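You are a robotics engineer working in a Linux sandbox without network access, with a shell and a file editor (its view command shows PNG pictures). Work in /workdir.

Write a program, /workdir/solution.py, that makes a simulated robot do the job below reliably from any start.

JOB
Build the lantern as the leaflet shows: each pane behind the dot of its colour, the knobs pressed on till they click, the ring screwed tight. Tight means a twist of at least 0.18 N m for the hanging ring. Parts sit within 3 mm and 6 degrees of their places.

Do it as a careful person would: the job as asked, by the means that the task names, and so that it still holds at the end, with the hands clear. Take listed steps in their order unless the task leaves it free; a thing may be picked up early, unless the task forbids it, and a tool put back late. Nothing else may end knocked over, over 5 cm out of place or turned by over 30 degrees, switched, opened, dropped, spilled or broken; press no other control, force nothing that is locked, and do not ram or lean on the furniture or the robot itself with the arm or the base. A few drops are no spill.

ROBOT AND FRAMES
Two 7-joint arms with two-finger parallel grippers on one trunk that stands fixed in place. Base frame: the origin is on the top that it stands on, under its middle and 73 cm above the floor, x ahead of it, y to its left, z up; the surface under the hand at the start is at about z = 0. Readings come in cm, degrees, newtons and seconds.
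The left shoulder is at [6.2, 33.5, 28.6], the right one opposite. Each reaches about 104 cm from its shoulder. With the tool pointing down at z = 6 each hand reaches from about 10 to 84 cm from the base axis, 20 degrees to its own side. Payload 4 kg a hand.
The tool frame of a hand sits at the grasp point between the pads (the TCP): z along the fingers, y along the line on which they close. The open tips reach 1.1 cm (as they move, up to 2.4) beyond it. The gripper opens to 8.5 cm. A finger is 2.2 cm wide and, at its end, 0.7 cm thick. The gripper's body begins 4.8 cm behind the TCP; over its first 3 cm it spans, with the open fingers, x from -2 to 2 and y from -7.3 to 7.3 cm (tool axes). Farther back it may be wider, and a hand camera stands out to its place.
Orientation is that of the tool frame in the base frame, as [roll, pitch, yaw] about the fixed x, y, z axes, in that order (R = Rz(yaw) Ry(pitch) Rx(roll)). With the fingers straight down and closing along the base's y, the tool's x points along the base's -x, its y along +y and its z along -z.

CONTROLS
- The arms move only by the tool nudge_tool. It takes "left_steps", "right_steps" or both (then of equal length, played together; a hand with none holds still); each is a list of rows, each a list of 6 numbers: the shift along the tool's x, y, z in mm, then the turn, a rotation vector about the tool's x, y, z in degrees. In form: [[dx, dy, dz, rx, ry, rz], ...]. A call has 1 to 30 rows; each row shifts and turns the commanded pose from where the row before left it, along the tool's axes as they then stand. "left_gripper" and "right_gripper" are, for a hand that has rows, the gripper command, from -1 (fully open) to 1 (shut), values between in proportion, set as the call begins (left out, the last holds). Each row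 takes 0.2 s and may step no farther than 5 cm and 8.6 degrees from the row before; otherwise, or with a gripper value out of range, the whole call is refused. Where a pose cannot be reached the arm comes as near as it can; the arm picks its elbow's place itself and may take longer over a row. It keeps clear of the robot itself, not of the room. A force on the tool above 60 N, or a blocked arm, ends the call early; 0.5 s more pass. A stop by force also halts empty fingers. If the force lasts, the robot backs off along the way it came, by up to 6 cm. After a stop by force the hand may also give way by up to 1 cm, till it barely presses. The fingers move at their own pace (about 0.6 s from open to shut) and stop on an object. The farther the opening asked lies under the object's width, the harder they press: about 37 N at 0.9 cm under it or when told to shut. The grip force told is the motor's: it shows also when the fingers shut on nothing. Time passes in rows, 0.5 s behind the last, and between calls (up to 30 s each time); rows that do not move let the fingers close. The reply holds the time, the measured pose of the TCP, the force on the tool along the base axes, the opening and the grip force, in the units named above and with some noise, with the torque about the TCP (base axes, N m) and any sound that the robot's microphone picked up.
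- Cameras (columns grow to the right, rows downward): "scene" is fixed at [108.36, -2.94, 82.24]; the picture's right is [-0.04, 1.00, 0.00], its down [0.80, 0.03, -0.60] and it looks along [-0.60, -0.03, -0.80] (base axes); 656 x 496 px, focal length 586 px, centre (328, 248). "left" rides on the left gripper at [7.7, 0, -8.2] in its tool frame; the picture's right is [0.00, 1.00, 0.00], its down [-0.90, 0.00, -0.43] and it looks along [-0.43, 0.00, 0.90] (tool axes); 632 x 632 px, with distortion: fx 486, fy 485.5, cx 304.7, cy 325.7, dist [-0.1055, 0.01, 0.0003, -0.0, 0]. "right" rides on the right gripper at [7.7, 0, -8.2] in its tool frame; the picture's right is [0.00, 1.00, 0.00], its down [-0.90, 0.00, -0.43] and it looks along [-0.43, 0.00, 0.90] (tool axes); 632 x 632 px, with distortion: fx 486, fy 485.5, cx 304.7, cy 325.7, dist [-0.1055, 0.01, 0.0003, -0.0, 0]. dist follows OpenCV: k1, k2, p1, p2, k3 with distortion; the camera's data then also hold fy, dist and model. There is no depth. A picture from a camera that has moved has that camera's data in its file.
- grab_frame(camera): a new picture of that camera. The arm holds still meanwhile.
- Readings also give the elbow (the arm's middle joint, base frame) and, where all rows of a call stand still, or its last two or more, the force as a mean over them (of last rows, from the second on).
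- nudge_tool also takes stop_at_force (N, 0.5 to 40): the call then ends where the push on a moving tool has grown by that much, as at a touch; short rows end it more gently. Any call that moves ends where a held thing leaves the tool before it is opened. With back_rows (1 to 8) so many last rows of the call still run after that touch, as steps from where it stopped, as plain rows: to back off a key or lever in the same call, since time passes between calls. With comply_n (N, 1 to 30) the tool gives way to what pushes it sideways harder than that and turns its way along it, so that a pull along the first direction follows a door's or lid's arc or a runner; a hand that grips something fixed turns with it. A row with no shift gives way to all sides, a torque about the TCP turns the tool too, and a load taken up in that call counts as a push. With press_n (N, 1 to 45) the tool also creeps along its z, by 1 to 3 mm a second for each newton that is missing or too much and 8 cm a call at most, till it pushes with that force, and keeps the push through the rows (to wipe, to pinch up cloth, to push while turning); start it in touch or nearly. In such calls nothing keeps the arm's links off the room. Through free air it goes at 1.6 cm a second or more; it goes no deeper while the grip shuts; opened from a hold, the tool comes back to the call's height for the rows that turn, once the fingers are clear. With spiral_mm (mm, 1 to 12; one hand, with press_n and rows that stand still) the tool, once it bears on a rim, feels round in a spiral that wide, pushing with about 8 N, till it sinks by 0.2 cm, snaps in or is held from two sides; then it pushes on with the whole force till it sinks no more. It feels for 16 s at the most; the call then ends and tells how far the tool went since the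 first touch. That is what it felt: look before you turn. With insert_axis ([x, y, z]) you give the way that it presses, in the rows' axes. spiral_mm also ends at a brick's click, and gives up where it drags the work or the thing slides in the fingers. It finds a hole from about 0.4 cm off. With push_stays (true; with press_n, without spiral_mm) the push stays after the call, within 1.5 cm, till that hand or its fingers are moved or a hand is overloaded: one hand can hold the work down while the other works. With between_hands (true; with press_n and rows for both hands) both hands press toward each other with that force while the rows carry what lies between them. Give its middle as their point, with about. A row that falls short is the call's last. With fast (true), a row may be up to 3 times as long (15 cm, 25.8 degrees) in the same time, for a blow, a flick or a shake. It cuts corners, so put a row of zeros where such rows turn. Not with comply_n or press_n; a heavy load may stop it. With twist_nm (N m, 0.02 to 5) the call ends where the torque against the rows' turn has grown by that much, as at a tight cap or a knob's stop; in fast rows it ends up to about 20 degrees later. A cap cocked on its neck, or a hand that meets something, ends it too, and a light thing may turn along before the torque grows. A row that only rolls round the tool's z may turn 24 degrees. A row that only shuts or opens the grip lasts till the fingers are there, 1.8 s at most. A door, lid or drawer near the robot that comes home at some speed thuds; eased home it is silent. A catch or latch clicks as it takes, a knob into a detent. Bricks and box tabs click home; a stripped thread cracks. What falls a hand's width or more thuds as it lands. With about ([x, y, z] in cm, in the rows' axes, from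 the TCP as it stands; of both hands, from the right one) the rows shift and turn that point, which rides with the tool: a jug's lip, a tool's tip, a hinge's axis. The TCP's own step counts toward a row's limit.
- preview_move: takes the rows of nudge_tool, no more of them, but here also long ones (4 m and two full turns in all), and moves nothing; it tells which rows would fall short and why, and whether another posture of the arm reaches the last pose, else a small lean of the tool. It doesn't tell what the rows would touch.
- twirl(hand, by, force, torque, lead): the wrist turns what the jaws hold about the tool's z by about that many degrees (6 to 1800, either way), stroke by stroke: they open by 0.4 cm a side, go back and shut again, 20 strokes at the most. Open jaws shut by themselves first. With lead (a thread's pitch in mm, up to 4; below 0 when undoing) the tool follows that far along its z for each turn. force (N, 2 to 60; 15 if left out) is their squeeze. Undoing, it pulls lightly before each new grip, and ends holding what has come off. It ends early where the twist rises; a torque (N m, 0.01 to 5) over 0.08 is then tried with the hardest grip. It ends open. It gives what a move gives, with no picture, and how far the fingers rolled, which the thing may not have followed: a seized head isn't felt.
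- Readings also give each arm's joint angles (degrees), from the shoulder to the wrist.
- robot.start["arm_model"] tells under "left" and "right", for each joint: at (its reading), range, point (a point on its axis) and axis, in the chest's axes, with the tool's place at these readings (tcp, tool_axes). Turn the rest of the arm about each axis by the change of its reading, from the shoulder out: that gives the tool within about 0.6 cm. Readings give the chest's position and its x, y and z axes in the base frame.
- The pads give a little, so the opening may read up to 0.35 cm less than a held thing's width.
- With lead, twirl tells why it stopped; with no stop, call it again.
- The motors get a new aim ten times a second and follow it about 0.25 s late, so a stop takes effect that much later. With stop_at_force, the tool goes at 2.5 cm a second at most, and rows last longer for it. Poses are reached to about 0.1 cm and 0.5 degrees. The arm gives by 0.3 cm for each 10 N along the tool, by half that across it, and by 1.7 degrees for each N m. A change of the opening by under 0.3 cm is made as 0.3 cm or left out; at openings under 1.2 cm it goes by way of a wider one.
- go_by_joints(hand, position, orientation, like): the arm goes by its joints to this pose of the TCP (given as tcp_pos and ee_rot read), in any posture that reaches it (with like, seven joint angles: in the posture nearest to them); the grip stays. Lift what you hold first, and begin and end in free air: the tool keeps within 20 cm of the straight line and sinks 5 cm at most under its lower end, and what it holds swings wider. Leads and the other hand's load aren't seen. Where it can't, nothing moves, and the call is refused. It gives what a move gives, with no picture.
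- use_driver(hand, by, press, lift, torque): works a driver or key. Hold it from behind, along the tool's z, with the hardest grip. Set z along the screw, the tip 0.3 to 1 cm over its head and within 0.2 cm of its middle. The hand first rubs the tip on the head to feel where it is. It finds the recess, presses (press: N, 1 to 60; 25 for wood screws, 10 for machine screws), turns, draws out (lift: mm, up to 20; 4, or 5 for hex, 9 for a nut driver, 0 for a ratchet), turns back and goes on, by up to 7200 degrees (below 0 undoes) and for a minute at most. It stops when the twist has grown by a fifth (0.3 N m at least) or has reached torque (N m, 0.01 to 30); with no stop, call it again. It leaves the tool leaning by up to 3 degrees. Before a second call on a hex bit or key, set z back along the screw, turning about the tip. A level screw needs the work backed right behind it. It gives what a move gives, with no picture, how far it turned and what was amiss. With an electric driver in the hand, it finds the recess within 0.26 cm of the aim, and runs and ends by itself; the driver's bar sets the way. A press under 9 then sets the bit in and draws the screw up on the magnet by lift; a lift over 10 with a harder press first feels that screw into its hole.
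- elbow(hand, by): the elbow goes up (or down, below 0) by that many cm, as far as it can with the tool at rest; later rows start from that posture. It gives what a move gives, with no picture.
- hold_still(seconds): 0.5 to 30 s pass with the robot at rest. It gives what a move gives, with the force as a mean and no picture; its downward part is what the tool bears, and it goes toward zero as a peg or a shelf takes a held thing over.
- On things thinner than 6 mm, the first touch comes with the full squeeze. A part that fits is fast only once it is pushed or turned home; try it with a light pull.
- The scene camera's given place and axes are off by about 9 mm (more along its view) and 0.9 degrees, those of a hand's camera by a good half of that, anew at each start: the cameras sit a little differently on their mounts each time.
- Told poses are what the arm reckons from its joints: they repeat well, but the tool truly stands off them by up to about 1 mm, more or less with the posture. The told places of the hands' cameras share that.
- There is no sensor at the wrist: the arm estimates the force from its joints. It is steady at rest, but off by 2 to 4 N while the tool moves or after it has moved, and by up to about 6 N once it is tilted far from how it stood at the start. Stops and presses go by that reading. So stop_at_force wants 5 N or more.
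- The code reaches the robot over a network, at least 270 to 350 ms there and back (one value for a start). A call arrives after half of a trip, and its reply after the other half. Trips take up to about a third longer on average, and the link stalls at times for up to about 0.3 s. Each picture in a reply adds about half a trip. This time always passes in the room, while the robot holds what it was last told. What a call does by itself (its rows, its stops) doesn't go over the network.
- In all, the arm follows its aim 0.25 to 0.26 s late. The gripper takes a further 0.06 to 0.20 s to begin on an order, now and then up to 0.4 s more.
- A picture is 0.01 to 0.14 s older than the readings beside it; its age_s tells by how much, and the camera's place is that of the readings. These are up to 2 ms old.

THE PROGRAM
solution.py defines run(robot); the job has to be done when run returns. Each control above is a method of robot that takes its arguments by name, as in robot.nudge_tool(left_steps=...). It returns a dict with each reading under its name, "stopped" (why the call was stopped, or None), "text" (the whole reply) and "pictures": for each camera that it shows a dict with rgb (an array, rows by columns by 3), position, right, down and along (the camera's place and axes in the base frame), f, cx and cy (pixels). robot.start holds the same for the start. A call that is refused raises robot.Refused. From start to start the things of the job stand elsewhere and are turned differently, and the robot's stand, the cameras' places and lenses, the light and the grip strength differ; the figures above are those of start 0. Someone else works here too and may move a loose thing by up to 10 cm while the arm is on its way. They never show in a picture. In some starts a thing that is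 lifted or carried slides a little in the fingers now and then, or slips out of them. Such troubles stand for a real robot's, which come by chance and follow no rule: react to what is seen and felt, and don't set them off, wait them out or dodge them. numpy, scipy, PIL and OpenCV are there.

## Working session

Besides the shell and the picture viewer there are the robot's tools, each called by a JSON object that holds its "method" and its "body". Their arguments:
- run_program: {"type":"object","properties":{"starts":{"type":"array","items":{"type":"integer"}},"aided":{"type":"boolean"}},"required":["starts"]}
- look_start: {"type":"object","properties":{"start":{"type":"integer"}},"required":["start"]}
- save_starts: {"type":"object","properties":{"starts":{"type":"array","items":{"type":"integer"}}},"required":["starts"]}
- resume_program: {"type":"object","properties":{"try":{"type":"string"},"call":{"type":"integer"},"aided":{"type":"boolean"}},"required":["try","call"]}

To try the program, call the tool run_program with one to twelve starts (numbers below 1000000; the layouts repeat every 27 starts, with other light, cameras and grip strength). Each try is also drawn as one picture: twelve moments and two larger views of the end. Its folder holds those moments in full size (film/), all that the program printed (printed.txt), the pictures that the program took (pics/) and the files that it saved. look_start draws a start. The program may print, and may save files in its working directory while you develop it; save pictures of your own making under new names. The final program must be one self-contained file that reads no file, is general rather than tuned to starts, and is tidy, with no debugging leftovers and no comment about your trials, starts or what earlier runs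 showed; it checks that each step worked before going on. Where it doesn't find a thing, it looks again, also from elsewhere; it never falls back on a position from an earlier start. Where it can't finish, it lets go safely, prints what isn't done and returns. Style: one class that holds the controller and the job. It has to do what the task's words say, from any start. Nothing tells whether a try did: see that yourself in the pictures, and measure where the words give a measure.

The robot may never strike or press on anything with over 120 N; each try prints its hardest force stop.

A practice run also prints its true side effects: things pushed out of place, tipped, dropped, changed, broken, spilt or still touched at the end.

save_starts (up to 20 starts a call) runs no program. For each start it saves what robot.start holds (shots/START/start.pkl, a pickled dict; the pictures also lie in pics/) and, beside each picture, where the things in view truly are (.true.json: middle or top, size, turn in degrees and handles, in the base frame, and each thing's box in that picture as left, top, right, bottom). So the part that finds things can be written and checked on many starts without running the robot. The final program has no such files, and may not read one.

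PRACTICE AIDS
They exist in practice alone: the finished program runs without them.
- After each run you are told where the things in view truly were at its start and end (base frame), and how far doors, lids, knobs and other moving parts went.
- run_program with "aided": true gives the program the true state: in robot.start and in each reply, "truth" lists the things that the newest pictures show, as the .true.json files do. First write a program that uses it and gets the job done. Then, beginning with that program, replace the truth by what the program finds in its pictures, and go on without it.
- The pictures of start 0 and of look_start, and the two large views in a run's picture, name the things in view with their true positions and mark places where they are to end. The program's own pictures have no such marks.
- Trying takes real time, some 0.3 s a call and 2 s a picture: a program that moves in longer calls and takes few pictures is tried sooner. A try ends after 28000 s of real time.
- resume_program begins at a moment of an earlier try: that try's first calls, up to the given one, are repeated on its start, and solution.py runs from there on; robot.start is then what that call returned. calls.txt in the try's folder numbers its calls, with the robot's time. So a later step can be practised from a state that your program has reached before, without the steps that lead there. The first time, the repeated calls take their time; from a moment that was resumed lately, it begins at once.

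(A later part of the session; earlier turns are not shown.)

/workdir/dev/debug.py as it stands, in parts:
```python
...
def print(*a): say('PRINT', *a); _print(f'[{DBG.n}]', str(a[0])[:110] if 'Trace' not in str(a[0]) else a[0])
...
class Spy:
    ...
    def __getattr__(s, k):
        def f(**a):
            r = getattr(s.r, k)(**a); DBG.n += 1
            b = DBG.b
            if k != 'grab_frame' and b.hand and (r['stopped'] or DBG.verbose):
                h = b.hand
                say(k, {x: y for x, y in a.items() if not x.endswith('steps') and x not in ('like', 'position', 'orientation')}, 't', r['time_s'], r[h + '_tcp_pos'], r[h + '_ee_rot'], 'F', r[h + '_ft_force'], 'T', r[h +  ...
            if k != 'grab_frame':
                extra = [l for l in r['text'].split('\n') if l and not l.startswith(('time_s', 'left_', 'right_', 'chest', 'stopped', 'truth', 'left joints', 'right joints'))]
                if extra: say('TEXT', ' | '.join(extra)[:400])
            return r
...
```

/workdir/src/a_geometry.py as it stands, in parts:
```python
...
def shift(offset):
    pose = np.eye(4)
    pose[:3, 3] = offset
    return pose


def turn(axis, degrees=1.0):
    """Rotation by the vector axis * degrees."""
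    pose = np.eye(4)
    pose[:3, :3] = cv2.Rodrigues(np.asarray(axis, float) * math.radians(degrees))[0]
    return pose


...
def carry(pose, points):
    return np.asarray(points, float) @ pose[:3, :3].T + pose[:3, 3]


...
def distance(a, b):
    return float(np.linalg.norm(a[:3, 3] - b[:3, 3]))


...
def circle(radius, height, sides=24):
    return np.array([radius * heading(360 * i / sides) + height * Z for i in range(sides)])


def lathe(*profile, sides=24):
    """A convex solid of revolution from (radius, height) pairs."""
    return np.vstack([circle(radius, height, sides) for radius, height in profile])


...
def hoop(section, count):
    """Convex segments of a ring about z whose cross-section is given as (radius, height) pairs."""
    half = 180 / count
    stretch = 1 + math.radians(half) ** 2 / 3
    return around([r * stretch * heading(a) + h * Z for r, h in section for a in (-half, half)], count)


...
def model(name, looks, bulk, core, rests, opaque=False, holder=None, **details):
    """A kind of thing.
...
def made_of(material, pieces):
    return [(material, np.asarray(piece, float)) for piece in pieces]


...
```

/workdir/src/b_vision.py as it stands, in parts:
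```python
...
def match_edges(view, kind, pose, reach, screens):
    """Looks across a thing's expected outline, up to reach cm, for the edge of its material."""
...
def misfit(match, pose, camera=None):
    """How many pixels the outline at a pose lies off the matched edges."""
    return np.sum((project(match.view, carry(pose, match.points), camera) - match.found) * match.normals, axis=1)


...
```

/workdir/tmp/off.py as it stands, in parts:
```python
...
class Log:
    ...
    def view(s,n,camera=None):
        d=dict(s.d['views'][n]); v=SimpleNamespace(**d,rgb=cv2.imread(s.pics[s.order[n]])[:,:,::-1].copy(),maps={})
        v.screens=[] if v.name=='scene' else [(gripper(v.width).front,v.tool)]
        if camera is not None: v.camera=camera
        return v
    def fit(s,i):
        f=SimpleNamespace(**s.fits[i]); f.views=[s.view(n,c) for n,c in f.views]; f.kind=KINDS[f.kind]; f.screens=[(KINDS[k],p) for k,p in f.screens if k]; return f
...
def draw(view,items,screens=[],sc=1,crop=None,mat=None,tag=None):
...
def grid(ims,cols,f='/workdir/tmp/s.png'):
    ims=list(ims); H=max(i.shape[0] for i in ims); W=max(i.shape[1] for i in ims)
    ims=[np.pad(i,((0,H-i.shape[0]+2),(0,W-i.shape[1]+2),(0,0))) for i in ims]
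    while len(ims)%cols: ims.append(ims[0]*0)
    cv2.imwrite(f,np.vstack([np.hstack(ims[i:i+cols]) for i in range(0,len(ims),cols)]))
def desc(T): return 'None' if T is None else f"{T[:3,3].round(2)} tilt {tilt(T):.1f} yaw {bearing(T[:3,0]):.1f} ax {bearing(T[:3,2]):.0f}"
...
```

```bash
cd /workdir && f=runs/014_start0/log.txt; awk -F'[][]' '$2>=82 && $2<=108' $f | cut -c1-200; echo; f=runs/014_start7/log.txt; awk -F'[][]' '$2>=160 && $2<=182' $f | cut -c1-200
```

```text
[82]   nudge_tool {'stop_at_force': 10} t 235.5 [43.28, -3.7, 22.12] [179.8, 15.0, 14.4] F [-0.4, 0.4, -0.8] T [0.14, 0.15, -0.04] w 3.16 
[82]  = aim   [0.5s cpu, sim 235.5, real 448]
[83]   nudge_tool {'stop_at_force': 7.0} t 238.5 [43.25, -3.7, 20.47] [179.9, 14.8, 14.4] F [0.4, 0.5, -1.2] T [-0.1, 0.24, 0.09] w 3.16 stopped in row 10 (left hand): FORCE
[83]  = slide_on roof short [ 0.   -0.04  0.05] [0.0s cpu, sim 238.5, real 452]
[84]  nudge_tool {'left_gripper': 0.09176470588235286} t 240.2 [43.25, -3.7, 20.47] [179.9, 14.8, 14.4] F [-0.7, 0.5, -0.7] T [0.02, 0.08, 0.1] w 3.89 
[85]  nudge_tool {} t 241.6 [44.01, -3.5, 23.36] [179.9, 14.8, 14.5] F [1.7, 0.3, -0.5] T [-0.16, 0.41, -0.02] w 3.89 
[86]   fit#287 frame v[86] q 0.74 d [ 0.04 -0.05  0.05] [-0.  -0.1  0.4] -> (43.01 -3.70 0.05 tilt 0.1 yaw 134.5 ax 178)
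[86]   fit#288 roof v[86] q 0.68 d [-0.08 -0.06  0.05] [ 0.  -0.2 -0.3] -> (42.92 -3.77 13.90 tilt 0.3 yaw 134.2 ax -173)
[86]  = sits roof roof True (42.92 -3.77 13.85 tilt 0.1 yaw 134.5 ax 178) q 0.68 [0.1s cpu, sim 241.6, real 456]
[86] = install roof  [2.0s cpu, sim 241.6, real 456]
[86] CHECKPOINT knob
[86]  = plan knob cost 5.24 right h 0.95 hold [-1.35  0.    1.88] axis [ 1. -0.  0.] [1.5s cpu, sim 241.6, real 458]
[87]   nudge_tool {} t 245.6 [43.98, -3.52, 27.7] [179.9, 14.8, 14.4] F [0.6, 1.2, -0.9] T [-0.16, 0.01, -0.1] w 3.89 
[88]   go_by_joints {'hand': 'left'} t 249.8 [37.08, 54.77, 40.0] [-179.9, -0.2, 35.0] F [0.6, -0.1, -0.8] T [0.1, -0.04, -0.1] w 3.89 
[89]   nudge_tool {'right_gripper': -1.0} t 251.4 [37.12, -54.84, 40.0] [-179.8, -0.1, -34.8] F [0.2, 0.1, -0.5] T [0.06, 0.0, -0.04] w 8.53 
[90]   go_by_joints {'hand': 'right'} t 254.8 [74.72, -11.35, 26.59] [-179.9, -15.4, -0.1] F [1.5, 0.1, 0.2] T [0.03, -0.1, 0.06] w 8.53 
[91]   nudge_tool {'stop_at_force': 10} t 258.0 [74.73, -11.38, 21.11] [-179.9, -15.4, -0.1] F [0.5, 0.3, -0.1] T [0.05, -0.07, 0.11] w 8.53 
[92]   fit#289 knob v[92] q 0.80 d [ 0.04 -0.15  0.  ] [0.  0.  0.7] -> (74.82 -12.64 1.55 tilt 90.0 yaw -177.1 ax 93)
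[92]   fit#290 knob v[92] q 0.80 d [0. 0. 0.] [0.  0.  0.1] -> (74.82 -12.64 1.55 tilt 90.0 yaw -177.0 ax 93)
[93]   nudge_tool {} t 260.4 [74.67, -11.35, 26.55] [-179.8, -15.4, -0.1] F [0.3, 0.2, 1.7] T [-0.09, -0.02, -0.02] w 8.53 
[94]   go_by_joints {'hand': 'right'} t 266.2 [68.96, -13.09, 26.37] [180.0, 0.0, 93.1] F [0.0, 0.4, -0.6] T [0.0, -0.07, 0.07] w 8.53 
[95]   nudge_tool {'right_gripper': 0.2705882352941176} t 268.3 [68.96, -13.1, 26.34] [180.0, 0.1, 93.1] F [0.0, 0.3, -0.6] T [0.0, -0.06, 0.05] w 3.13 
[96]   nudge_tool {'stop_at_force': 10} t 276.9 [74.76, -11.29, 8.43] [180.0, 0.1, 93.1] F [-0.5, -0.7, 1.4] T [0.21, -0.11, 0.23] w 3.13 
[97]   fit#291 knob v[92, 97] q 0.92 d [-0.05 -0.01 -0.25] [ 3.7  5.6 -0.2] -> (74.76 -12.65 1.30 tilt 86.1 yaw -177.0 ax 93)
[97]   fit#292 knob v[92, 97] q 0.85 d [ 0.    0.07 -0.01] [-0.  -0.   0.3] -> (74.76 -12.58 1.54 tilt 90.0 yaw -177.1 ax 93)
[98]   nudge_tool {'stop_at_force': 10} t 279.7 [74.74, -11.59, 5.67] [-179.8, -3.7, 92.7] F [0.1, 0.1, 0.1] T [0.08, -0.04, 0.16] w 3.13 
[99]   nudge_tool {'stop_at_force': 7.0} t 281.8 [74.75, -11.35, 3.15] [-179.8, -3.7, 92.7] F [1.2, -0.4, 1.6] T [0.05, 0.06, 0.14] w 3.13 
[100]   nudge_tool {'right_gripper': 0.8823529411764706} t 283.7 [74.8, -11.38, 3.3] [-179.9, -3.7, 92.7] F [0.6, 0.0, 3.9] T [0.0, -0.12, 0.06] w 1.48 
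[101]   nudge_tool {'stop_at_force': 10} t 285.9 [74.74, -11.38, 6.18] [-179.8, -3.7, 92.7] F [-0.3, -1.0, 0.5] T [0.05, -0.07, -0.18] w 1.48 
[101]  = take knob width 1.48 hold [-1.4  -0.    1.91] [0.3s cpu, sim 285.9, real 497]
[102]   nudge_tool {} t 287.8 [74.73, -11.38, 12.12] [-179.9, -3.7, 92.8] F [0.0, 0.2, 0.3] T [-0.09, -0.15, 0.02] w 1.48 
[103]   nudge_tool {} t 290.8 [68.97, -12.94, 27.81] [-179.8, -3.8, 92.7] F [0.2, 0.3, 0.4] T [-0.01, -0.1, 0.05] w 1.48 
[103] PRINT knob: a move was refused: it found no way there; nothing moved
[103] PRINT let_go there is no room to put it down
[103] CHECKPOINT knob
[103]  = plan knob cost 5.69 right h 0.95 hold [0.93 0.   2.  ] axis [-0.98  0.    0.19] [3.9s cpu, sim 290.8, real 508]
[104]   nudge_tool {'right_gripper': -1.0} t 297.1 [68.99, -12.94, 27.78] [-179.8, -3.8, 92.7] F [0.2, 0.4, 0.6] T [-0.02, -0.09, 0.04] w 8.53 
[104]   TEXT heard: thud, thud, thud
[105]   go_by_joints {'hand': 'right'} t 301.1 [59.8, -9.7, 42.92] [-179.9, 14.7, 160.1] F [-0.4, -0.2, -0.4] T [0.11, -0.27, 0.03] w 8.53 
[105]   TEXT heard: thud
[106]   fit#293 knob v[106] q 0.00 d [0. 0. 0.] [0. 0. 0.] -> (69.02 -14.20 25.81 tilt 86.0 yaw -177.4 ax 93)
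[106] PRINT knob: it is not where it was seen before
[107]  nudge_tool {'right_gripper': -1.0} t 303.2 [59.82, -9.72, 42.89] [-179.9, 14.7, 160.0] F [-0.4, -0.1, -0.6] T [0.1, -0.29, 0.03] w 8.53 
[108]  nudge_tool {} t 304.6 [59.06, -9.45, 45.76] [-179.9, 14.7, 160.0] F [-0.1, -0.8, -0.4] T [0.18, -0.12, 0.03] w 8.53 
[108] = let_go   [0.0s cpu, sim 304.6, real 522]
[108] CHECKPOINT knob

[160]   fit#311 roof v[160] q 0.54 d [ 0.06  0.14 -0.05] [ 0.   0.1 -1. ] -> (51.27 -0.77 13.75 tilt 0.1 yaw 143.8 ax -3)
[160]   fit#312 knob v[160] q 0.81 d [0.13 0.12 0.01] [0.8 2.5 0.3] -> (50.14 7.38 14.07 tilt 2.7 yaw -164.6 ax -16)
[160]  = sits knob knob True (50.14 7.38 14.06 tilt 0.1 yaw 143.8 ax -3) q 0.81 [0.1s cpu, sim 431.1, real 718]
[160] = install knob  [5.4s cpu, sim 431.1, real 718]
[160] CHECKPOINT knob
[160]  = plan knob None [5.1s cpu, sim 431.1, real 724]
[160]  = plan knob cost 3.69 left h 0.95 hold [ 1.07 -0.    2.55] axis [-0.71  0.   -0.71] [7.0s cpu, sim 431.1, real 731]
[161]   nudge_tool {} t 446.2 [49.84, 6.98, 27.47] [179.9, -0.3, 167.2] F [-0.7, 1.5, 0.3] T [-0.16, 0.03, -0.16] w 2.15 
[162]   go_by_joints {'hand': 'right'} t 453.4 [37.11, -54.76, 39.99] [-180.0, -0.1, -34.8] F [-1.0, 1.4, -0.5] T [-0.01, -0.24, -0.23] w 2.15 
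[163]   nudge_tool {'left_gripper': -1.0} t 455.1 [37.09, 54.84, 39.99] [179.8, 0.1, 34.9] F [0.7, 1.9, 0.0] T [-0.21, 0.15, 0.07] w 8.46 
[164]   go_by_joints {'hand': 'left'} t 463.1 [79.35, -13.66, 27.43] [179.8, 45.1, 119.7] F [0.3, 0.2, 1.5] T [0.3, 0.09, 0.04] w 8.46 
[165]   nudge_tool {'left_gripper': 0.2705882352941176} t 465.0 [79.35, -13.64, 27.41] [179.8, 45.1, 119.7] F [0.1, 0.1, 1.4] T [0.32, 0.08, 0.1] w 3.08 
[166]   nudge_tool {'stop_at_force': 10} t 474.3 [79.39, -13.66, 6.8] [179.9, 45.1, 119.7] F [-1.4, -0.1, 1.7] T [0.3, 0.04, 0.15] w 3.08 
[167]   fit#313 knob v[167] q 0.89 d [ 0.08 -0.14 -0.  ] [ 0.  -0.   4.3] -> (81.75 -17.76 0.81 tilt 0.0 yaw 0.7 ax -172)
[167]   fit#314 knob v[167] q 0.89 d [ 0.01 -0.02 -0.  ] [-0.  0.  2.] -> (81.76 -17.78 0.80 tilt 0.0 yaw 2.6 ax 88)
[168]   nudge_tool {'stop_at_force': 10} t 477.0 [80.34, -15.35, 5.04] [179.8, 45.1, 119.7] F [-0.8, 0.6, 1.8] T [0.4, 0.18, 0.17] w 3.08 
[169]   nudge_tool {'stop_at_force': 7.0} t 479.1 [81.2, -16.86, 3.32] [179.9, 45.1, 119.7] F [-0.2, 0.5, 1.1] T [0.12, 0.2, 0.13] w 3.08 
[170]   nudge_tool {'left_gripper': 0.8823529411764706} t 481.1 [81.23, -16.86, 3.39] [179.9, 45.3, 119.7] F [-0.3, 0.3, 2.6] T [0.12, 0.16, 0.12] w 1.48 
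[171]   nudge_tool {'stop_at_force': 10} t 483.4 [81.18, -16.87, 6.28] [179.8, 45.2, 119.7] F [-0.1, 0.3, 0.5] T [0.3, 0.1, 0.11] w 1.48 
[171]  = take knob width 1.48 hold [ 1.1  -0.    2.58] [0.1s cpu, sim 483.4, real 807]
[172]   nudge_tool {} t 486.2 [81.19, -16.85, 21.9] [179.9, 45.2, 119.7] F [-0.2, -0.8, 1.6] T [0.51, 0.18, 0.22] w 1.48 
[173]   nudge_tool {} t 488.0 [79.48, -16.05, 27.7] [179.8, 45.2, 119.6] F [-0.5, 0.1, 0.9] T [0.28, 0.11, 0.13] w 1.48 
[173] PRINT knob: a move was refused: it found no way there; nothing moved
[173] PRINT let_go there is no room to put it down
[173] CHECKPOINT knob
[173]  = plan knob cost 2.37 right h 0.95 hold [-0.48 -0.    3.  ] axis [ 0.5  -0.   -0.87] [5.9s cpu, sim 488.0, real 820]
[174]   nudge_tool {} t 495.7 [79.44, -15.94, 29.7] [179.9, 45.2, 119.7] F [-0.1, 0.3, 1.3] T [0.25, 0.24, 0.04] w 1.48 
[175]   nudge_tool {} t 497.1 [77.66, -15.12, 31.54] [179.8, 45.1, 119.7] F [0.5, 0.0, 0.7] T [0.27, 0.27, 0.11] w 1.48 
[175] PRINT knob: a move was refused: it found no way there; nothing moved
[176]  nudge_tool {'left_gripper': 0.41647058823529415} t 499.3 [77.66, -15.13, 31.59] [179.8, 45.2, 119.7] F [0.2, 0.0, 1.4] T [0.32, 0.28, 0.14] w 2.5 
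[176]  TEXT heard: thud, thud, thud, thud
[177]  nudge_tool {} t 500.8 [76.6, -13.28, 33.67] [179.9, 45.2, 119.7] F [0.6, -0.2, 1.7] T [0.34, 0.32, 0.16] w 2.5 
[177]  TEXT heard: thud, thud
[177] = let_go   [0.0s cpu, sim 500.8, real 834]
[177] CHECKPOINT knob
[177]  = plan knob cost 2.37 right h 0.95 hold [-0.48 -0.    3.  ] axis [ 0.5  -0.   -0.87] [6.0s cpu, sim 500.8, real 840]
[178]   go_by_joints {'hand': 'left'} t 514.8 [37.16, 54.79, 40.01] [-180.0, 0.0, 35.2] F [1.3, 1.6, -0.9] T [-0.05, 0.24, 0.1] w 2.5 
[179]   nudge_tool {'right_gripper': -1.0} t 516.9 [37.13, -54.75, 39.98] [179.9, 0.0, -34.8] F [-1.1, 1.4, -0.5] T [-0.01, -0.25, -0.22] w 8.5 
[180]   go_by_joints {'hand': 'right'} t 520.4 [76.51, -16.01, 32.24] [179.8, -29.8, -15.0] F [-0.4, 0.2, 1.0] T [0.06, -0.09, -0.04] w 8.5 
[181]   nudge_tool {'right_gripper': 0.2705882352941176} t 522.4 [76.53, -16.02, 32.28] [179.9, -29.8, -15.1] F [-0.4, 0.1, 1.2] T [0.08, -0.09, -0.04] w 3.08 
[182]   fit#315 knob v[182] q 0.00 d [0. 0. 0.] [0. 0. 0.] -> (80.01 -16.96 25.11 tilt 0.1 yaw -3.7 ax -96)
[182] PRINT knob: it is not where it was seen before
```

```bash
cd /workdir && sed -i "s/'left joints', 'right joints'))\]/'left joints', 'right joints', 'hardest press', 'stops so far'))]/" dev/debug.py && cat > tmp/lg.sh <<'EOF'
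#!/bin/bash
# lg.sh run from to [grep]
awk -F'[][]' -v a=$2 -v b=$3 '$2>=a && $2<=b' /workdir/runs/$1*/log.txt | grep -v "so far" | grep -E "${4:-.}" | sed -E "s/'insert_axis': \[[^]]*\]//; s/nudge_tool/n/; s/go_by_joints \{[^}]*\}/GO/; s/'stop_at_force'/sf/; s/(_gripper': -?[01]\.[0-9]{2})[0-9]*/\1/; s/\[[0-9.]+s cpu.*//; s/ +/ /g; s/, / /g" | cut -c1-${W:-170}
EOF
chmod +x tmp/lg.sh; for a in "014_start4 126 129" "014_start4 184 187" "014_start12 168 170" "014_start1 252 257" "014_start9 244 251" "014_start1 489 493"; do tmp/lg.sh $a "^.[0-9]+. +(nudge|TEXT)"; echo; done; tmp/lg.sh 014_start0 477 494
```

```text
[126] n {'press_n': 30 } t 350.4 [55.13 -2.06 16.69] [-179.9 -1.2 5.9] F [-4.6 -3.7 28.7] T [-0.1 0.12 -0.12] w 1.47 
[126] TEXT heard: snap
[127] n {'press_n': 44 } t 352.2 [55.28 -1.99 16.65] [-180.0 -1.5 5.8] F [-5.4 -5.1 43.3] T [-0.32 0.28 -0.12] w 1.47 
[128] n {'right_gripper': 0.48} t 355.1 [55.01 -2.13 16.65] [179.9 -1.1 5.9] F [-0.7 -1.1 -0.8] T [0.05 -0.02 -0.11] w 2.11 
[129] n {} t 356.5 [54.83 -2.28 16.62] [179.9 -0.4 5.9] F [1.1 0.2 0.9] T [0.0 0.11 -0.04] w 2.11 

[184] n {'press_n': 30 } t 502.2 [60.4 -12.23 16.65] [-179.0 0.1 -85.0] F [-3.2 -2.0 26.1] T [-0.08 0.55 -0.01] w 1.47 
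[185] n {'press_n': 44 } t 504.0 [60.55 -12.15 16.63] [-179.0 0.2 -84.9] F [-5.7 -3.1 44.2] T [-0.14 0.83 0.08] w 1.47 
[186] n {'right_gripper': 0.48} t 506.4 [60.38 -12.22 16.62] [-179.4 0.2 -84.8] F [0.9 -0.5 -0.5] T [0.05 0.17 -0.06] w 2.16 
[187] n {} t 507.8 [60.26 -12.31 16.63] [-179.7 0.0 -84.8] F [2.9 1.2 1.4] T [0.02 0.31 -0.09] w 2.11 

[168] n {'press_n': 44 } t 470.5 [42.65 -11.61 16.64] [-179.8 0.9 -63.7] F [-9.0 -5.1 43.9] T [-0.26 0.39 0.06] w 1.49 
[169] n {'right_gripper': 0.48} t 473.0 [42.64 -11.61 16.65] [-179.8 0.9 -63.7] F [0.0 -0.1 -0.9] T [-0.02 -0.06 0.02] w 2.15 
[170] n {} t 474.4 [42.62 -11.64 17.38] [179.9 0.7 -63.7] F [-0.4 1.5 -3.1] T [-0.26 -0.14 0.08] w 2.15 

[252] n {'press_n': 12 } t 731.9 [42.82 5.84 17.27] [-179.4 -15.0 -41.8] F [-2.7 -2.5 12.5] T [0.03 0.27 0.18] w 1.48 
[253] n {'press_n': 20 } t 733.8 [42.83 5.85 17.0] [-179.4 -15.0 -41.8] F [-4.0 -4.3 17.8] T [0.03 0.17 -0.04] w 1.48 
[253] TEXT heard: snap
[254] n {'press_n': 30 } t 735.7 [42.83 5.94 16.89] [-179.3 -14.9 -41.7] F [-6.5 -5.5 30.5] T [-0.12 0.36 0.18] w 1.48 
[255] n {'press_n': 44 } t 737.6 [42.81 6.11 16.85] [-179.1 -14.8 -41.6] F [-8.6 -5.9 44.5] T [-0.24 0.72 0.12] w 1.48 
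[256] n {'right_gripper': 0.48} t 740.1 [42.78 5.9 16.85] [-179.5 -14.9 -41.6] F [-0.2 0.8 0.1] T [0.13 0.17 -0.01] w 2.16 
[257] n {} t 741.6 [42.24 6.38 17.05] [-179.5 -14.8 -41.6] F [-0.4 -0.1 -0.1] T [0.17 0.16 -0.03] w 2.16 
[252] n {'left_gripper': -1.0} t 685.4 [47.81 -5.35 25.29] [180.0 -0.2 70.9] F [-1.5 -0.1 0.1] T [0.08 -0.16 -0.12] w 8.51 
[253] n {} t 686.7 [47.8 -5.36 26.39] [180.0 -0.2 70.9] F [-1.3 -0.1 -0.4] T [0.05 -0.17 -0.02] w 8.51 
[255] n {sf: 10} t 694.3 [42.52 12.97 20.53] [179.9 -0.5 19.8] F [-0.3 -2.2 0.4] T [0.33 0.12 0.13] w 8.51 
[257] n {} t 696.5 [42.51 12.96 26.37] [179.8 -0.5 19.8] F [1.1 -1.8 0.1] T [0.22 0.21 -0.03] w 8.51 

[244] n {sf: 7.0} t 739.5 [52.41 -0.64 17.17] [-179.9 0.0 125.4] F [-0.4 -0.8 1.7] T [0.23 0.14 0.01] w 1.49 stopped in row 9 (right hand): FORCE
[245] n {'press_n': 12 } t 741.2 [52.43 -0.6 17.15] [179.9 0.0 125.5] F [-3.3 -2.9 12.0] T [0.16 0.19 0.01] w 1.49 
[246] n {'press_n': 20 } t 743.0 [52.46 -0.49 16.82] [179.6 0.0 125.4] F [-4.1 -2.8 18.0] T [0.09 0.24 -0.04] w 1.49 
[246] TEXT heard: snap
[247] n {'press_n': 30 } t 744.9 [52.57 -0.48 16.63] [179.8 -0.1 125.5] F [-6.8 -4.4 30.3] T [0.01 0.48 0.02] w 1.49 
[248] n {'press_n': 44 } t 746.6 [52.64 -0.4 16.6] [179.7 -0.1 125.6] F [-8.4 -5.4 44.6] T [-0.17 0.74 0.01] w 1.49 
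[249] n {'right_gripper': 0.48} t 749.1 [52.44 -0.56 16.61] [-179.8 -0.1 125.6] F [0.9 -0.5 2.0] T [0.18 0.34 -0.06] w 2.17 
[250] n {} t 750.5 [52.39 -0.62 16.72] [-179.8 0.0 125.6] F [0.3 0.7 1.3] T [-0.07 0.23 -0.06] w 2.17 

[489] n {'press_n': 6  'twist_nm': 0.9} t 1418.1 [48.49 0.77 25.43] [-179.9 0.0 179.2] F [1.8 1.1 7.1] T [0.02 0.01 0.68] w 0.68 
[490] n {'left_gripper': 0.69} t 1420.2 [48.46 0.78 25.43] [180.0 -0.1 179.3] F [1.8 0.6 0.6] T [-0.14 -0.06 0.14] w 1.28 
[491] n {} t 1421.7 [48.45 0.77 28.06] [180.0 -0.1 178.3] F [0.6 0.5 0.3] T [-0.05 -0.29 -0.09] w 1.28 
[493] n {} t 1424.0 [48.47 0.74 30.89] [180.0 0.0 178.3] F [0.7 0.0 0.1] T [-0.07 -0.01 -0.29] w 1.28 

[477] fit#414 knob v[477] q 0.00 d [0. 0. 0.] [0. 0. 0.] -> (77.49 -14.59 0.80 tilt 0.0 yaw -5.6 ax -166)
[477] fit#415 knob v[477] q 0.00 d [0. 0. 0.] [0. 0. 0.] -> (77.49 -14.59 0.80 tilt 0.0 yaw -5.6 ax 0)
[477] PRINT knob: it is not where it was seen before
[478] n {'right_gripper': -1.0} t 1258.6 [72.63 -23.05 18.96] [-179.9 14.5 -119.9] F [-0.3 -0.6 0.8] T [0.15 -0.16 0.2] w 8.53 
[479] n {} t 1260.1 [72.24 -23.7 21.87] [-179.9 14.5 -119.9] F [-0.7 -0.6 1.0] T [0.0 -0.05 0.1] w 8.53 
[479] = let_go 
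[479] CHECKPOINT knob
[479] = plan knob cost 4.61 right h 0.95 hold [-1.42 0. 2.55] axis [ 0.71 -0. -0.71] 
[480] n {'right_gripper': -1.0} t 1268.7 [72.23 -23.68 21.85] [-179.9 14.5 -119.9] F [-0.8 -0.6 1.0] T [0.0 -0.06 0.1] w 8.53 
[481] n {} t 1270.4 [72.18 -23.73 26.69] [-179.9 14.5 -119.9] F [0.4 -1.3 1.3] T [0.1 -0.01 0.06] w 8.53 
[482] GO t 1272.6 [73.83 -24.58 26.66] [-179.9 14.6 -139.9] F [0.6 -0.6 0.5] T [-0.08 -0.02 0.12] w 8.53 
[483] n {sf: 10} t 1276.8 [73.85 -24.6 18.92] [-179.9 14.6 -139.9] F [0.6 -0.6 -0.2] T [0.08 -0.05 0.35] w 8.53 
[484] fit#416 knob v[484] q 0.64 d [-0.08 -0.11 -0. ] [ 0. 0. 10.2] -> (81.25 -18.46 0.80 tilt 0.0 yaw 15.1 ax -66)
[484] fit#417 knob v[484] q 0.63 d [-0.01 0.02 -0. ] [ 0. -0. 8.9] -> (81.24 -18.45 0.80 tilt 0.0 yaw 24.0 ax -133)
[485] n {} t 1279.7 [73.88 -24.62 30.7] [179.9 14.4 -139.9] F [0.0 -1.2 0.4] T [0.08 -0.05 0.03] w 8.53 
[486] GO t 1283.7 [75.69 -16.71 30.84] [179.7 -44.9 -59.9] F [-1.0 -0.6 -1.9] T [-0.08 -0.24 0.32] w 8.53 
[487] n {'right_gripper': 0.27} t 1286.0 [75.69 -16.72 30.84] [179.8 -44.9 -60.0] F [-1.0 -0.7 -1.9] T [-0.08 -0.24 0.31] w 3.07 
[488] n {sf: 10} t 1293.6 [79.02 -14.7 15.02] [179.7 -44.9 -59.9] F [-1.4 0.5 -2.3] T [-0.23 -0.37 0.46] w 3.07 
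[488] TEXT the right upper arm leant on something up to 6 N
[489] n {sf: 10} t 1297.8 [79.1 -14.41 7.81] [-179.6 -44.9 -60.3] F [-2.0 0.5 -2.2] T [-0.23 -0.35 0.33] w 3.07 
[490] fit#418 knob v[484 490] q 0.73 d [ 0.04 -0.04 -0.06] [-3.1 0.3 2.7] -> (81.29 -18.48 0.74 tilt 3.1 yaw 7.5 ax 86)
[490] fit#419 knob v[484 490] q 0.70 d [-0. -0.01 -0. ] [-0. 0. 5.4] -> (81.29 -18.44 0.80 tilt 0.0 yaw 12.9 ax 72)
[491] n {sf: 10} t 1300.9 [80.1 -16.23 5.52] [-179.6 -45.2 -60.1] F [-2.4 1.1 -3.9] T [-0.37 -0.42 0.38] w 3.07 
[492] n {sf: 7.0} t 1303.1 [80.34 -16.5 7.29] [-178.5 -45.1 -60.8] F [-1.9 0.9 -3.3] T [-0.32 -0.47 0.22] w 3.07 stopped in row 3 (right hand): the arm was blocked (upper
[492] PRINT knob: the fingers met something
[493] n {'right_gripper': 0.04} t 1304.8 [80.42 -16.44 7.55] [-178.1 -45.1 -61.1] F [-2.0 -0.2 -3.1] T [-0.2 -0.45 0.26] w 4.09 
[494] n {} t 1306.3 [79.26 -14.71 9.41] [-178.4 -45.1 -60.9] F [-1.5 -0.6 -3.3] T [-0.12 -0.48 0.16] w 4.09 
[494] = let_go 
[494] CHECKPOINT knob
[494] = plan knob cost 4.98 right h 0.95 hold [-1.07 -0. 2.55] axis [ 0.71 0. -0.71] 
```

```bash
cd /workdir && tmp/lg.sh 014_start12 255 280 | grep -v "plan ring None"; tmp/lg.sh 014_start1 385 398 "slide_on|SCREW|press_n" | head -12;  tmp/lg.sh 014_start6 440 450
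```

```text
[255] n {sf: 10} t 694.3 [42.52 12.97 20.53] [179.9 -0.5 19.8] F [-0.3 -2.2 0.4] T [0.33 0.12 0.13] w 8.51 
[256] fit#359 ring v[256] q 0.67 d [-0.16 0.09 -0. ] [ 0. 0. -2.7] -> (38.12 9.42 1.83 tilt 96.6 yaw -168.5 ax 104)
[256] fit#360 ring v[256] q 0.50 d [0.03 0.03 0. ] [0. 0. 2.1] -> (38.15 9.47 1.80 tilt 100.0 yaw -164.2 ax 106)
[257] n {} t 696.5 [42.51 12.96 26.37] [179.8 -0.5 19.8] F [1.1 -1.8 0.1] T [0.22 0.21 -0.03] w 8.51 
[258] GO t 699.4 [36.78 15.56 26.74] [179.9 30.0 101.4] F [-1.0 -0.7 1.2] T [0.23 -0.26 -0.07] w 8.51 
[259] n {'left_gripper': -0.05} t 701.2 [36.72 15.5 26.75] [179.9 30.0 101.3] F [-1.1 -0.8 1.3] T [0.28 -0.21 -0.06] w 4.52 
[260] n {sf: 10} t 709.7 [36.73 15.52 7.79] [179.9 30.0 101.4] F [-2.5 -1.6 1.1] T [0.34 -0.34 0.33] w 4.52 
[261] fit#361 ring v[256 261] q 0.70 d [ 0.18 0.04 -0.04] [ 3.3 -1.6 2.1] -> (38.30 9.46 1.79 tilt 93.7 yaw -165.5 ax 106)
[261] fit#362 ring v[256 261] q 0.42 d [ 0.02 -0.09 0.02] [0. 0. 1.1] -> (38.31 9.40 1.82 tilt 100.0 yaw -163.4 ax 107)
[262] n {sf: 10} t 712.3 [36.95 14.09 5.83] [177.7 27.1 102.6] F [-1.6 -0.7 1.1] T [0.2 -0.09 0.25] w 4.52 
[263] n {sf: 7.0} t 714.3 [37.28 13.04 3.63] [177.7 27.1 102.6] F [-1.6 0.0 2.2] T [0.07 -0.06 0.08] w 4.52 
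[264] n {'left_gripper': 0.55} t 716.2 [37.25 13.01 3.66] [177.8 27.2 102.6] F [-3.7 -0.7 2.7] T [0.09 -0.07 0.01] w 1.88 
[264] PRINT ring: the fingers missed it
[265] n {'left_gripper': 0.32} t 717.8 [37.25 13.01 3.66] [177.3 26.9 102.4] F [-1.2 0.1 1.7] T [0.08 -0.08 0.0] w 2.87 
[266] n {} t 719.2 [36.84 14.29 6.29] [177.3 26.9 102.4] F [-1.4 0.3 0.8] T [-0.02 -0.12 0.01] w 2.87 
[266] = let_go 
[266] CHECKPOINT ring
[266] = plan ring cost 4.79 left h 3.05 hold [-2.33 0.06 3.46] axis [ 0.9 -0.02 -0.44] 
[267] n {'left_gripper': -1.0} t 722.1 [36.85 14.28 6.3] [177.3 26.9 102.4] F [-0.9 0.4 0.8] T [-0.02 -0.07 -0.02] w 8.51 
[268] n {} t 725.7 [36.77 14.37 26.98] [177.3 26.8 102.3] F [-1.3 -0.5 0.3] T [0.08 -0.2 -0.08] w 8.51 
[269] GO t 729.0 [42.46 13.05 26.36] [179.8 -0.7 20.1] F [-0.7 -0.4 0.3] T [-0.04 -0.04 0.09] w 8.51 
[270] n {sf: 10} t 732.4 [42.55 13.09 20.53] [179.9 -0.7 20.1] F [-0.5 -1.1 1.0] T [0.17 -0.06 0.16] w 8.51 
[271] fit#363 ring v[271] q 0.57 d [-0.11 -1.18 -0. ] [ 0. 0. -12.7] -> (38.20 8.29 1.79 tilt 93.7 yaw -178.2 ax 93)
[271] fit#364 ring v[271] q 0.40 d [-0.25 -0.03 0. ] [ 0. 0. -2.3] -> (37.95 8.28 1.80 tilt 100.0 yaw -179.4 ax 91)
[272] n {} t 734.6 [42.54 13.06 26.35] [179.8 -0.7 20.1] F [0.7 -0.4 -0.2] T [0.02 0.1 -0.01] w 8.51 
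[273] GO t 737.4 [37.92 14.53 26.77] [179.8 30.1 91.8] F [-1.3 0.2 0.6] T [0.1 -0.2 -0.12] w 8.51 
[274] n {'left_gripper': -0.05} t 739.2 [37.95 14.53 26.78] [179.8 30.0 91.7] F [-1.3 0.0 0.4] T [0.12 -0.22 -0.08] w 4.52 
[275] n {sf: 10} t 747.8 [37.89 14.49 8.03] [179.8 30.1 91.7] F [-0.6 -1.7 0.4] T [0.38 -0.15 0.26] w 4.52 
[276] fit#365 ring v[271 276] q 0.58 d [0.31 0.26 1.1 ] [-17.4 5.1 2.3] -> (38.51 8.54 2.89 tilt 110.6 yaw 178.2 ax 97)
[277] n {sf: 10} t 750.5 [38.4 14.53 5.27] [-170.9 46.8 100.0] F [-1.7 -2.0 1.0] T [0.28 -0.13 0.21] w 4.52 
[278] n {sf: 7.0} t 752.4 [38.26 13.07 3.95] [-171.0 46.7 100.0] F [-0.3 0.3 0.6] T [0.03 -0.16 -0.01] w 4.52 stopped in row 6 (left hand): FORCE
[278] PRINT ring: the fingers met something
[279] n {'left_gripper': -0.29} t 754.1 [38.23 13.06 3.95] [-170.9 46.7 100.0] F [-1.6 -0.3 0.0] T [0.05 -0.14 -0.01] w 5.51 
[280] n {} t 755.5 [38.38 15.26 6.0] [-171.0 46.7 100.0] F [-1.6 -0.8 0.8] T [0.22 -0.15 -0.07] w 5.51 
[280] = let_go 
[280] CHECKPOINT ring
[280] = plan ring cost 4.49 left h 3.05 hold [-2.36 0.42 3.35] axis [ 0.9 -0.14 -0.41] 
[394] = slide_on ring short [ 0.01 -0. 0.6 ] 
[396] SCREW sign 1.0
[440] n {sf: 10} t 1324.0 [24.01 -0.3 20.39] [-179.9 -0.5 -100.1] F [0.1 2.0 2.6] T [-0.22 0.13 -0.16] w 8.51 
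[441] fit#436 ring v[441] q 0.63 d [-0.04 -0.13 -0. ] [ 0. -0. 1.7] -> (22.97 4.47 1.96 tilt 102.9 yaw 90.3 ax 3)
[441] fit#437 ring v[441] q 0.61 d [0.01 0.09 0. ] [ 0. -0. -0.7] -> (22.96 4.56 1.80 tilt 100.0 yaw 92.8 ax 3)
[442] n {} t 1326.3 [23.98 -0.32 26.35] [-179.8 -0.6 -100.1] F [-1.3 1.5 1.4] T [-0.17 -0.05 -0.05] w 8.51 
[443] GO t 1330.3 [28.45 6.39 27.84] [164.9 26.0 -4.9] F [-0.8 1.2 1.5] T [-0.01 -0.47 0.11] w 8.51 
[444] n {'left_gripper': -0.05} t 1332.3 [28.43 6.39 27.83] [164.9 26.0 -4.9] F [-0.9 1.2 1.5] T [-0.01 -0.47 0.1] w 4.52 
[445] n {sf: 10} t 1341.5 [28.42 6.38 7.75] [164.9 26.0 -4.9] F [-1.9 0.7 0.2] T [-0.03 -0.35 0.18] w 4.52 
[446] fit#438 ring v[441 446] q 0.68 d [ 0.01 -0.09 0.18] [13.3 4. -1.7] -> (22.97 4.47 1.98 tilt 103.2 yaw 90.7 ax 4)
[446] fit#439 ring v[441 446] q 0.52 d [ 0.04 0.06 -0. ] [ 0. -0. -1.1] -> (22.98 4.53 1.80 tilt 100.0 yaw 92.8 ax 3)
[447] n {sf: 10} t 1344.5 [27.66 4.74 5.56] [179.9 30.1 0.6] F [-0.7 2.5 0.0] T [-0.44 -0.2 0.05] w 4.52 
[448] n {sf: 7.0} t 1346.7 [26.35 4.64 3.39] [179.8 30.1 0.6] F [0.8 3.0 0.1] T [-0.44 -0.05 0.2] w 4.52 
[449] n {'left_gripper': 0.55} t 1348.6 [26.4 4.61 3.47] [179.7 30.4 0.5] F [-0.1 -1.0 1.5] T [-0.06 -0.23 -0.03] w 1.92 
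[449] PRINT ring: the fingers missed it
[450] n {'left_gripper': 0.31} t 1350.3 [26.38 4.65 3.38] [179.7 30.4 0.5] F [-0.7 0.5 0.9] T [-0.06 -0.26 -0.08] w 2.93 
```

```bash
cd /workdir && tmp/lg.sh 014_start1 394 412 | W=150 cut -c1-150 | grep -v "SCREW total"; cat > tmp/t7.py <<'EOF'
exec(open('/workdir/tmp/off.py').read())
ims=[]
for run,ids in (('014_start12',(361,365)),('014_start6',(438,))):
    L=Log(run)
    for i in ids:
        f=L.fit(i)
        for v in f.views[-2:]:
            ims.append(draw(v,[(f.kind,f.out)],f.screens,330,'auto',None,f'{run[4:]} #{i} v{v.n} {f.q:.2f}'))
grid(ims,3)
EOF
python tmp/t7.py
```

```text
[394] n {sf: 7.0} t 1130.0 [48.38 0.76 26.55] [-179.9 0.0 3.1] F [0.1 0.5 0.0] T [0.04 -0.14 0.25] w 0.56 stopped in row 6 (left hand): FORCE
[394] = slide_on ring short [ 0.01 -0. 0.6 ] 
[395] n {} t 1131.3 [48.4 0.79 26.66] [-179.9 -0.1 3.1] F [1.2 0.2 -0.6] T [0.11 -0.05 0.23] w 0.56 
[396] n {} t 1133.2 [48.37 0.77 26.61] [-179.9 0.0 -16.8] F [0.3 0.6 -0.5] T [-0.12 -0.09 0.24] w 0.56 
[396] SCREW sign 1.0
[397] n {} t 1137.3 [48.4 0.77 26.68] [-179.8 -0.1 73.1] F [0.9 -1.1 0.2] T [0.15 0.02 0.06] w 0.56 
[398] n {} t 1139.2 [48.35 0.77 26.65] [-180.0 -0.2 96.4] F [-0.4 0.4 0.3] T [-0.01 -0.28 0.08] w 0.56 
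[399] n {'press_n': 6 } t 1141.1 [48.34 0.77 26.57] [179.9 0.0 96.3] F [-1.4 1.1 5.3] T [-0.05 -0.25 0.16] w 0.56 
[399] SCREW start j7 -124.5 z 26.57 F [-1.4 1.1 5.3] T [-0.05 -0.25 0.16] w 0.56
[400] n {'press_n': 6  'twist_nm': 0.3} t 1145.4 [48.36 0.8 26.22] [-179.9 0.2 6.1] F [-0.4 -0.1 5.3] T [-0.04 -0.12 0.0] w 0.56 
[401] n {'press_n': 6  'twist_nm': 0.3} t 1148.5 [48.4 0.84 26.2] [-179.9 0.2 -37.3] F [-0.4 1.0 -0.2] T [-0.2 -0.35 0.26] w 0.56 stopped in row 8 (le
[402] hold_still {'seconds': 1} t 1150.4 [48.4 0.84 26.2] [-179.9 0.2 -37.2] F [-0.7 1.7 -0.5] T [-0.18 -0.36 0.26] w 0.56 
[402] SCREW rest j7 -3.6 z 26.2 F [-0.7 1.7 -0.5] T [-0.18 -0.36 0.26] w 0.56
[404] n {'press_n': 6  'twist_nm': 0.45} t 1155.2 [48.5 0.85 26.18] [-179.8 0.2 -126.9] F [0.9 2.5 6.7] T [-0.13 -0.13 0.08] w 0.56 
[405] n {'press_n': 6  'twist_nm': 0.45} t 1158.3 [48.5 0.81 26.17] [-180.0 0.1 178.9] F [0.0 -0.8 5.1] T [0.14 -0.23 0.07] w 0.56 
[406] n {'left_gripper': 0.05} t 1160.6 [48.5 0.8 26.16] [-180.0 0.1 178.9] F [-0.8 -0.5 -0.5] T [0.03 -0.16 0.1] w 4.0 
[406] SCREW open j7 125.6 z 26.16 F [-0.8 -0.5 -0.5] T [0.03 -0.16 0.1] w 4.0
[407] n {} t 1164.9 [48.37 0.77 25.7] [179.8 0.2 -91.3] F [0.0 0.2 -0.9] T [-0.06 -0.23 0.25] w 4.0 
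[408] n {} t 1169.0 [48.33 0.82 25.7] [180.0 0.1 -1.3] F [0.3 0.5 -0.5] T [-0.17 0.04 0.04] w 4.0 
[410] n {'left_gripper': 1.0} t 1171.5 [48.4 0.8 25.94] [180.0 0.0 -1.3] F [-1.0 1.4 2.9] T [-0.1 -0.14 -0.03] w 0.56 
[410] SCREW shut j7 -36.0 z 25.94 F [-1.0 1.4 2.9] T [-0.1 -0.14 -0.03] w 0.56
[411] n {'press_n': 6  'twist_nm': 0.45} t 1175.8 [48.46 0.81 25.93] [-180.0 0.0 -91.0] F [0.4 1.9 6.5] T [-0.27 -0.13 0.15] w 0.56 
[412] n {'press_n': 6  'twist_nm': 0.45} t 1180.1 [48.46 0.76 25.9] [-179.9 0.2 179.1] F [1.7 0.0 5.1] T [-0.21 0.09 0.11] w 0.56 
```

View /workdir/tmp/s.png

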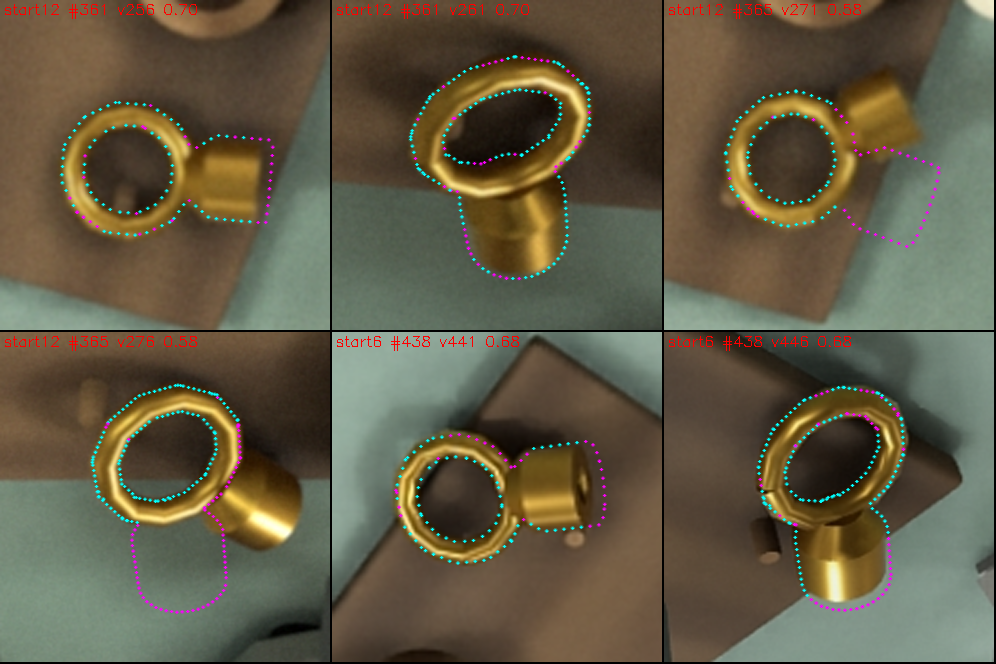

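```bash
cd /workdir && cat > tmp/t8.py <<'EOF'
exec(open('/workdir/tmp/off.py').read())
def ring(r=0.88,h=1.0,r2=0.45,h2=1.5,c=2.8,R=1.2,t=0.26):
    L=shift(c*Z)@turn(X,90)
    return model('ring', made_of('gold', [lathe((r, 0), (r, h), (r2, h2))] + [carry(L, piece) for piece in hoop([(R + x, y) for x, y, _ in circle(t, 0, 8)], 12)]),[lathe((r,0),(r,h))],[],[],symmetry=180)
cases=[]
for run,ids in (('014_start12',(361,)),('014_start6',(438,))):
    L=Log(run)
    for i in ids: cases.append(L.fit(i))
for run in ('014_start1','014_start7','014_start4'):
    L=Log(run); ii=[i for i,f in enumerate(L.fits) if f['kind']=='ring' and len(f['views'])==2 and f['n']>100]; cases.append(L.fit(ii[0]))
def score(p,show=False):
    k=ring(**p); qs=[]; ims=[]
    for f in cases:
        pose=f.out@shift((3.05-p['c'])*Z)
        pose,q=fit(f.views,k,pose,(1,1,1,10,10,10),f.screens,reach=.3)
        e=np.concatenate([np.minimum(np.abs(misfit(m,pose))*distance(m.view.camera,pose)/486,0.06)*m.weight+0.06*(1-m.weight) for m in (match_edges(v,k,pose,.12,f.screens) for v in f.views)]).mean()
        qs.append(e)
        if show:
            print(desc(pose),round(q,2),'roll',round(np.degrees(np.arcsin(pose[2,0])),1),'loop',carry(pose,p['c']*Z).round(2)); ims+=[draw(v,[(k,pose)],f.screens,250,'auto') for v in f.views]
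    if show: grid(ims,4)
    return np.mean(qs)
p=dict(r=0.88,h=1.0,r2=0.45,h2=1.5,c=2.8,R=1.2,t=0.26); best=score(p)
for it in range(3):
    for k,s in dict(c=.06,h=.1,r=.03,r2=.1,h2=.1,R=.025,t=.02).items():
        for d in (s,-s):
            q={**p,k:p[k]+d}; e=score(q)
            if e<best: best,p=e,q; break
    print({k:round(v,3) for k,v in p.items()},best,flush=True)
score(p,True)
EOF
python tmp/t8.py
```

```text
{'r': 0.88, 'h': 1.1, 'r2': 0.45, 'h2': 1.5, 'c': 2.74, 'R': 1.2, 't': 0.28} 0.02526499036853131
{'r': 0.88, 'h': 1.1, 'r2': 0.45, 'h2': 1.5, 'c': 2.74, 'R': 1.2, 't': 0.28} 0.02526499036853131
{'r': 0.88, 'h': 1.1, 'r2': 0.45, 'h2': 1.5, 'c': 2.74, 'R': 1.2, 't': 0.28} 0.02526499036853131
[38.28  9.78  1.92] tilt 96.5 yaw -165.3 ax 107 0.91 roll 18.2 loop [37.49 12.38  1.62]
[23.26  4.56  1.94] tilt 104.0 yaw 88.9 ax 2 0.89 roll 13.6 loop [25.91  4.67  1.27]
[25.24  5.91  0.71] tilt 0.1 yaw 135.3 ax 177 0.93 roll -0.1 loop [25.23  5.91  3.45]
[24.65  4.29  0.73] tilt 0.1 yaw 123.6 ax -78 0.93 roll 0.1 loop [24.65  4.28  3.47]
[39.38  7.95  0.74] tilt 0.1 yaw 93.7 ax -38 0.93 roll 0.1 loop [39.39  7.95  3.48]
```

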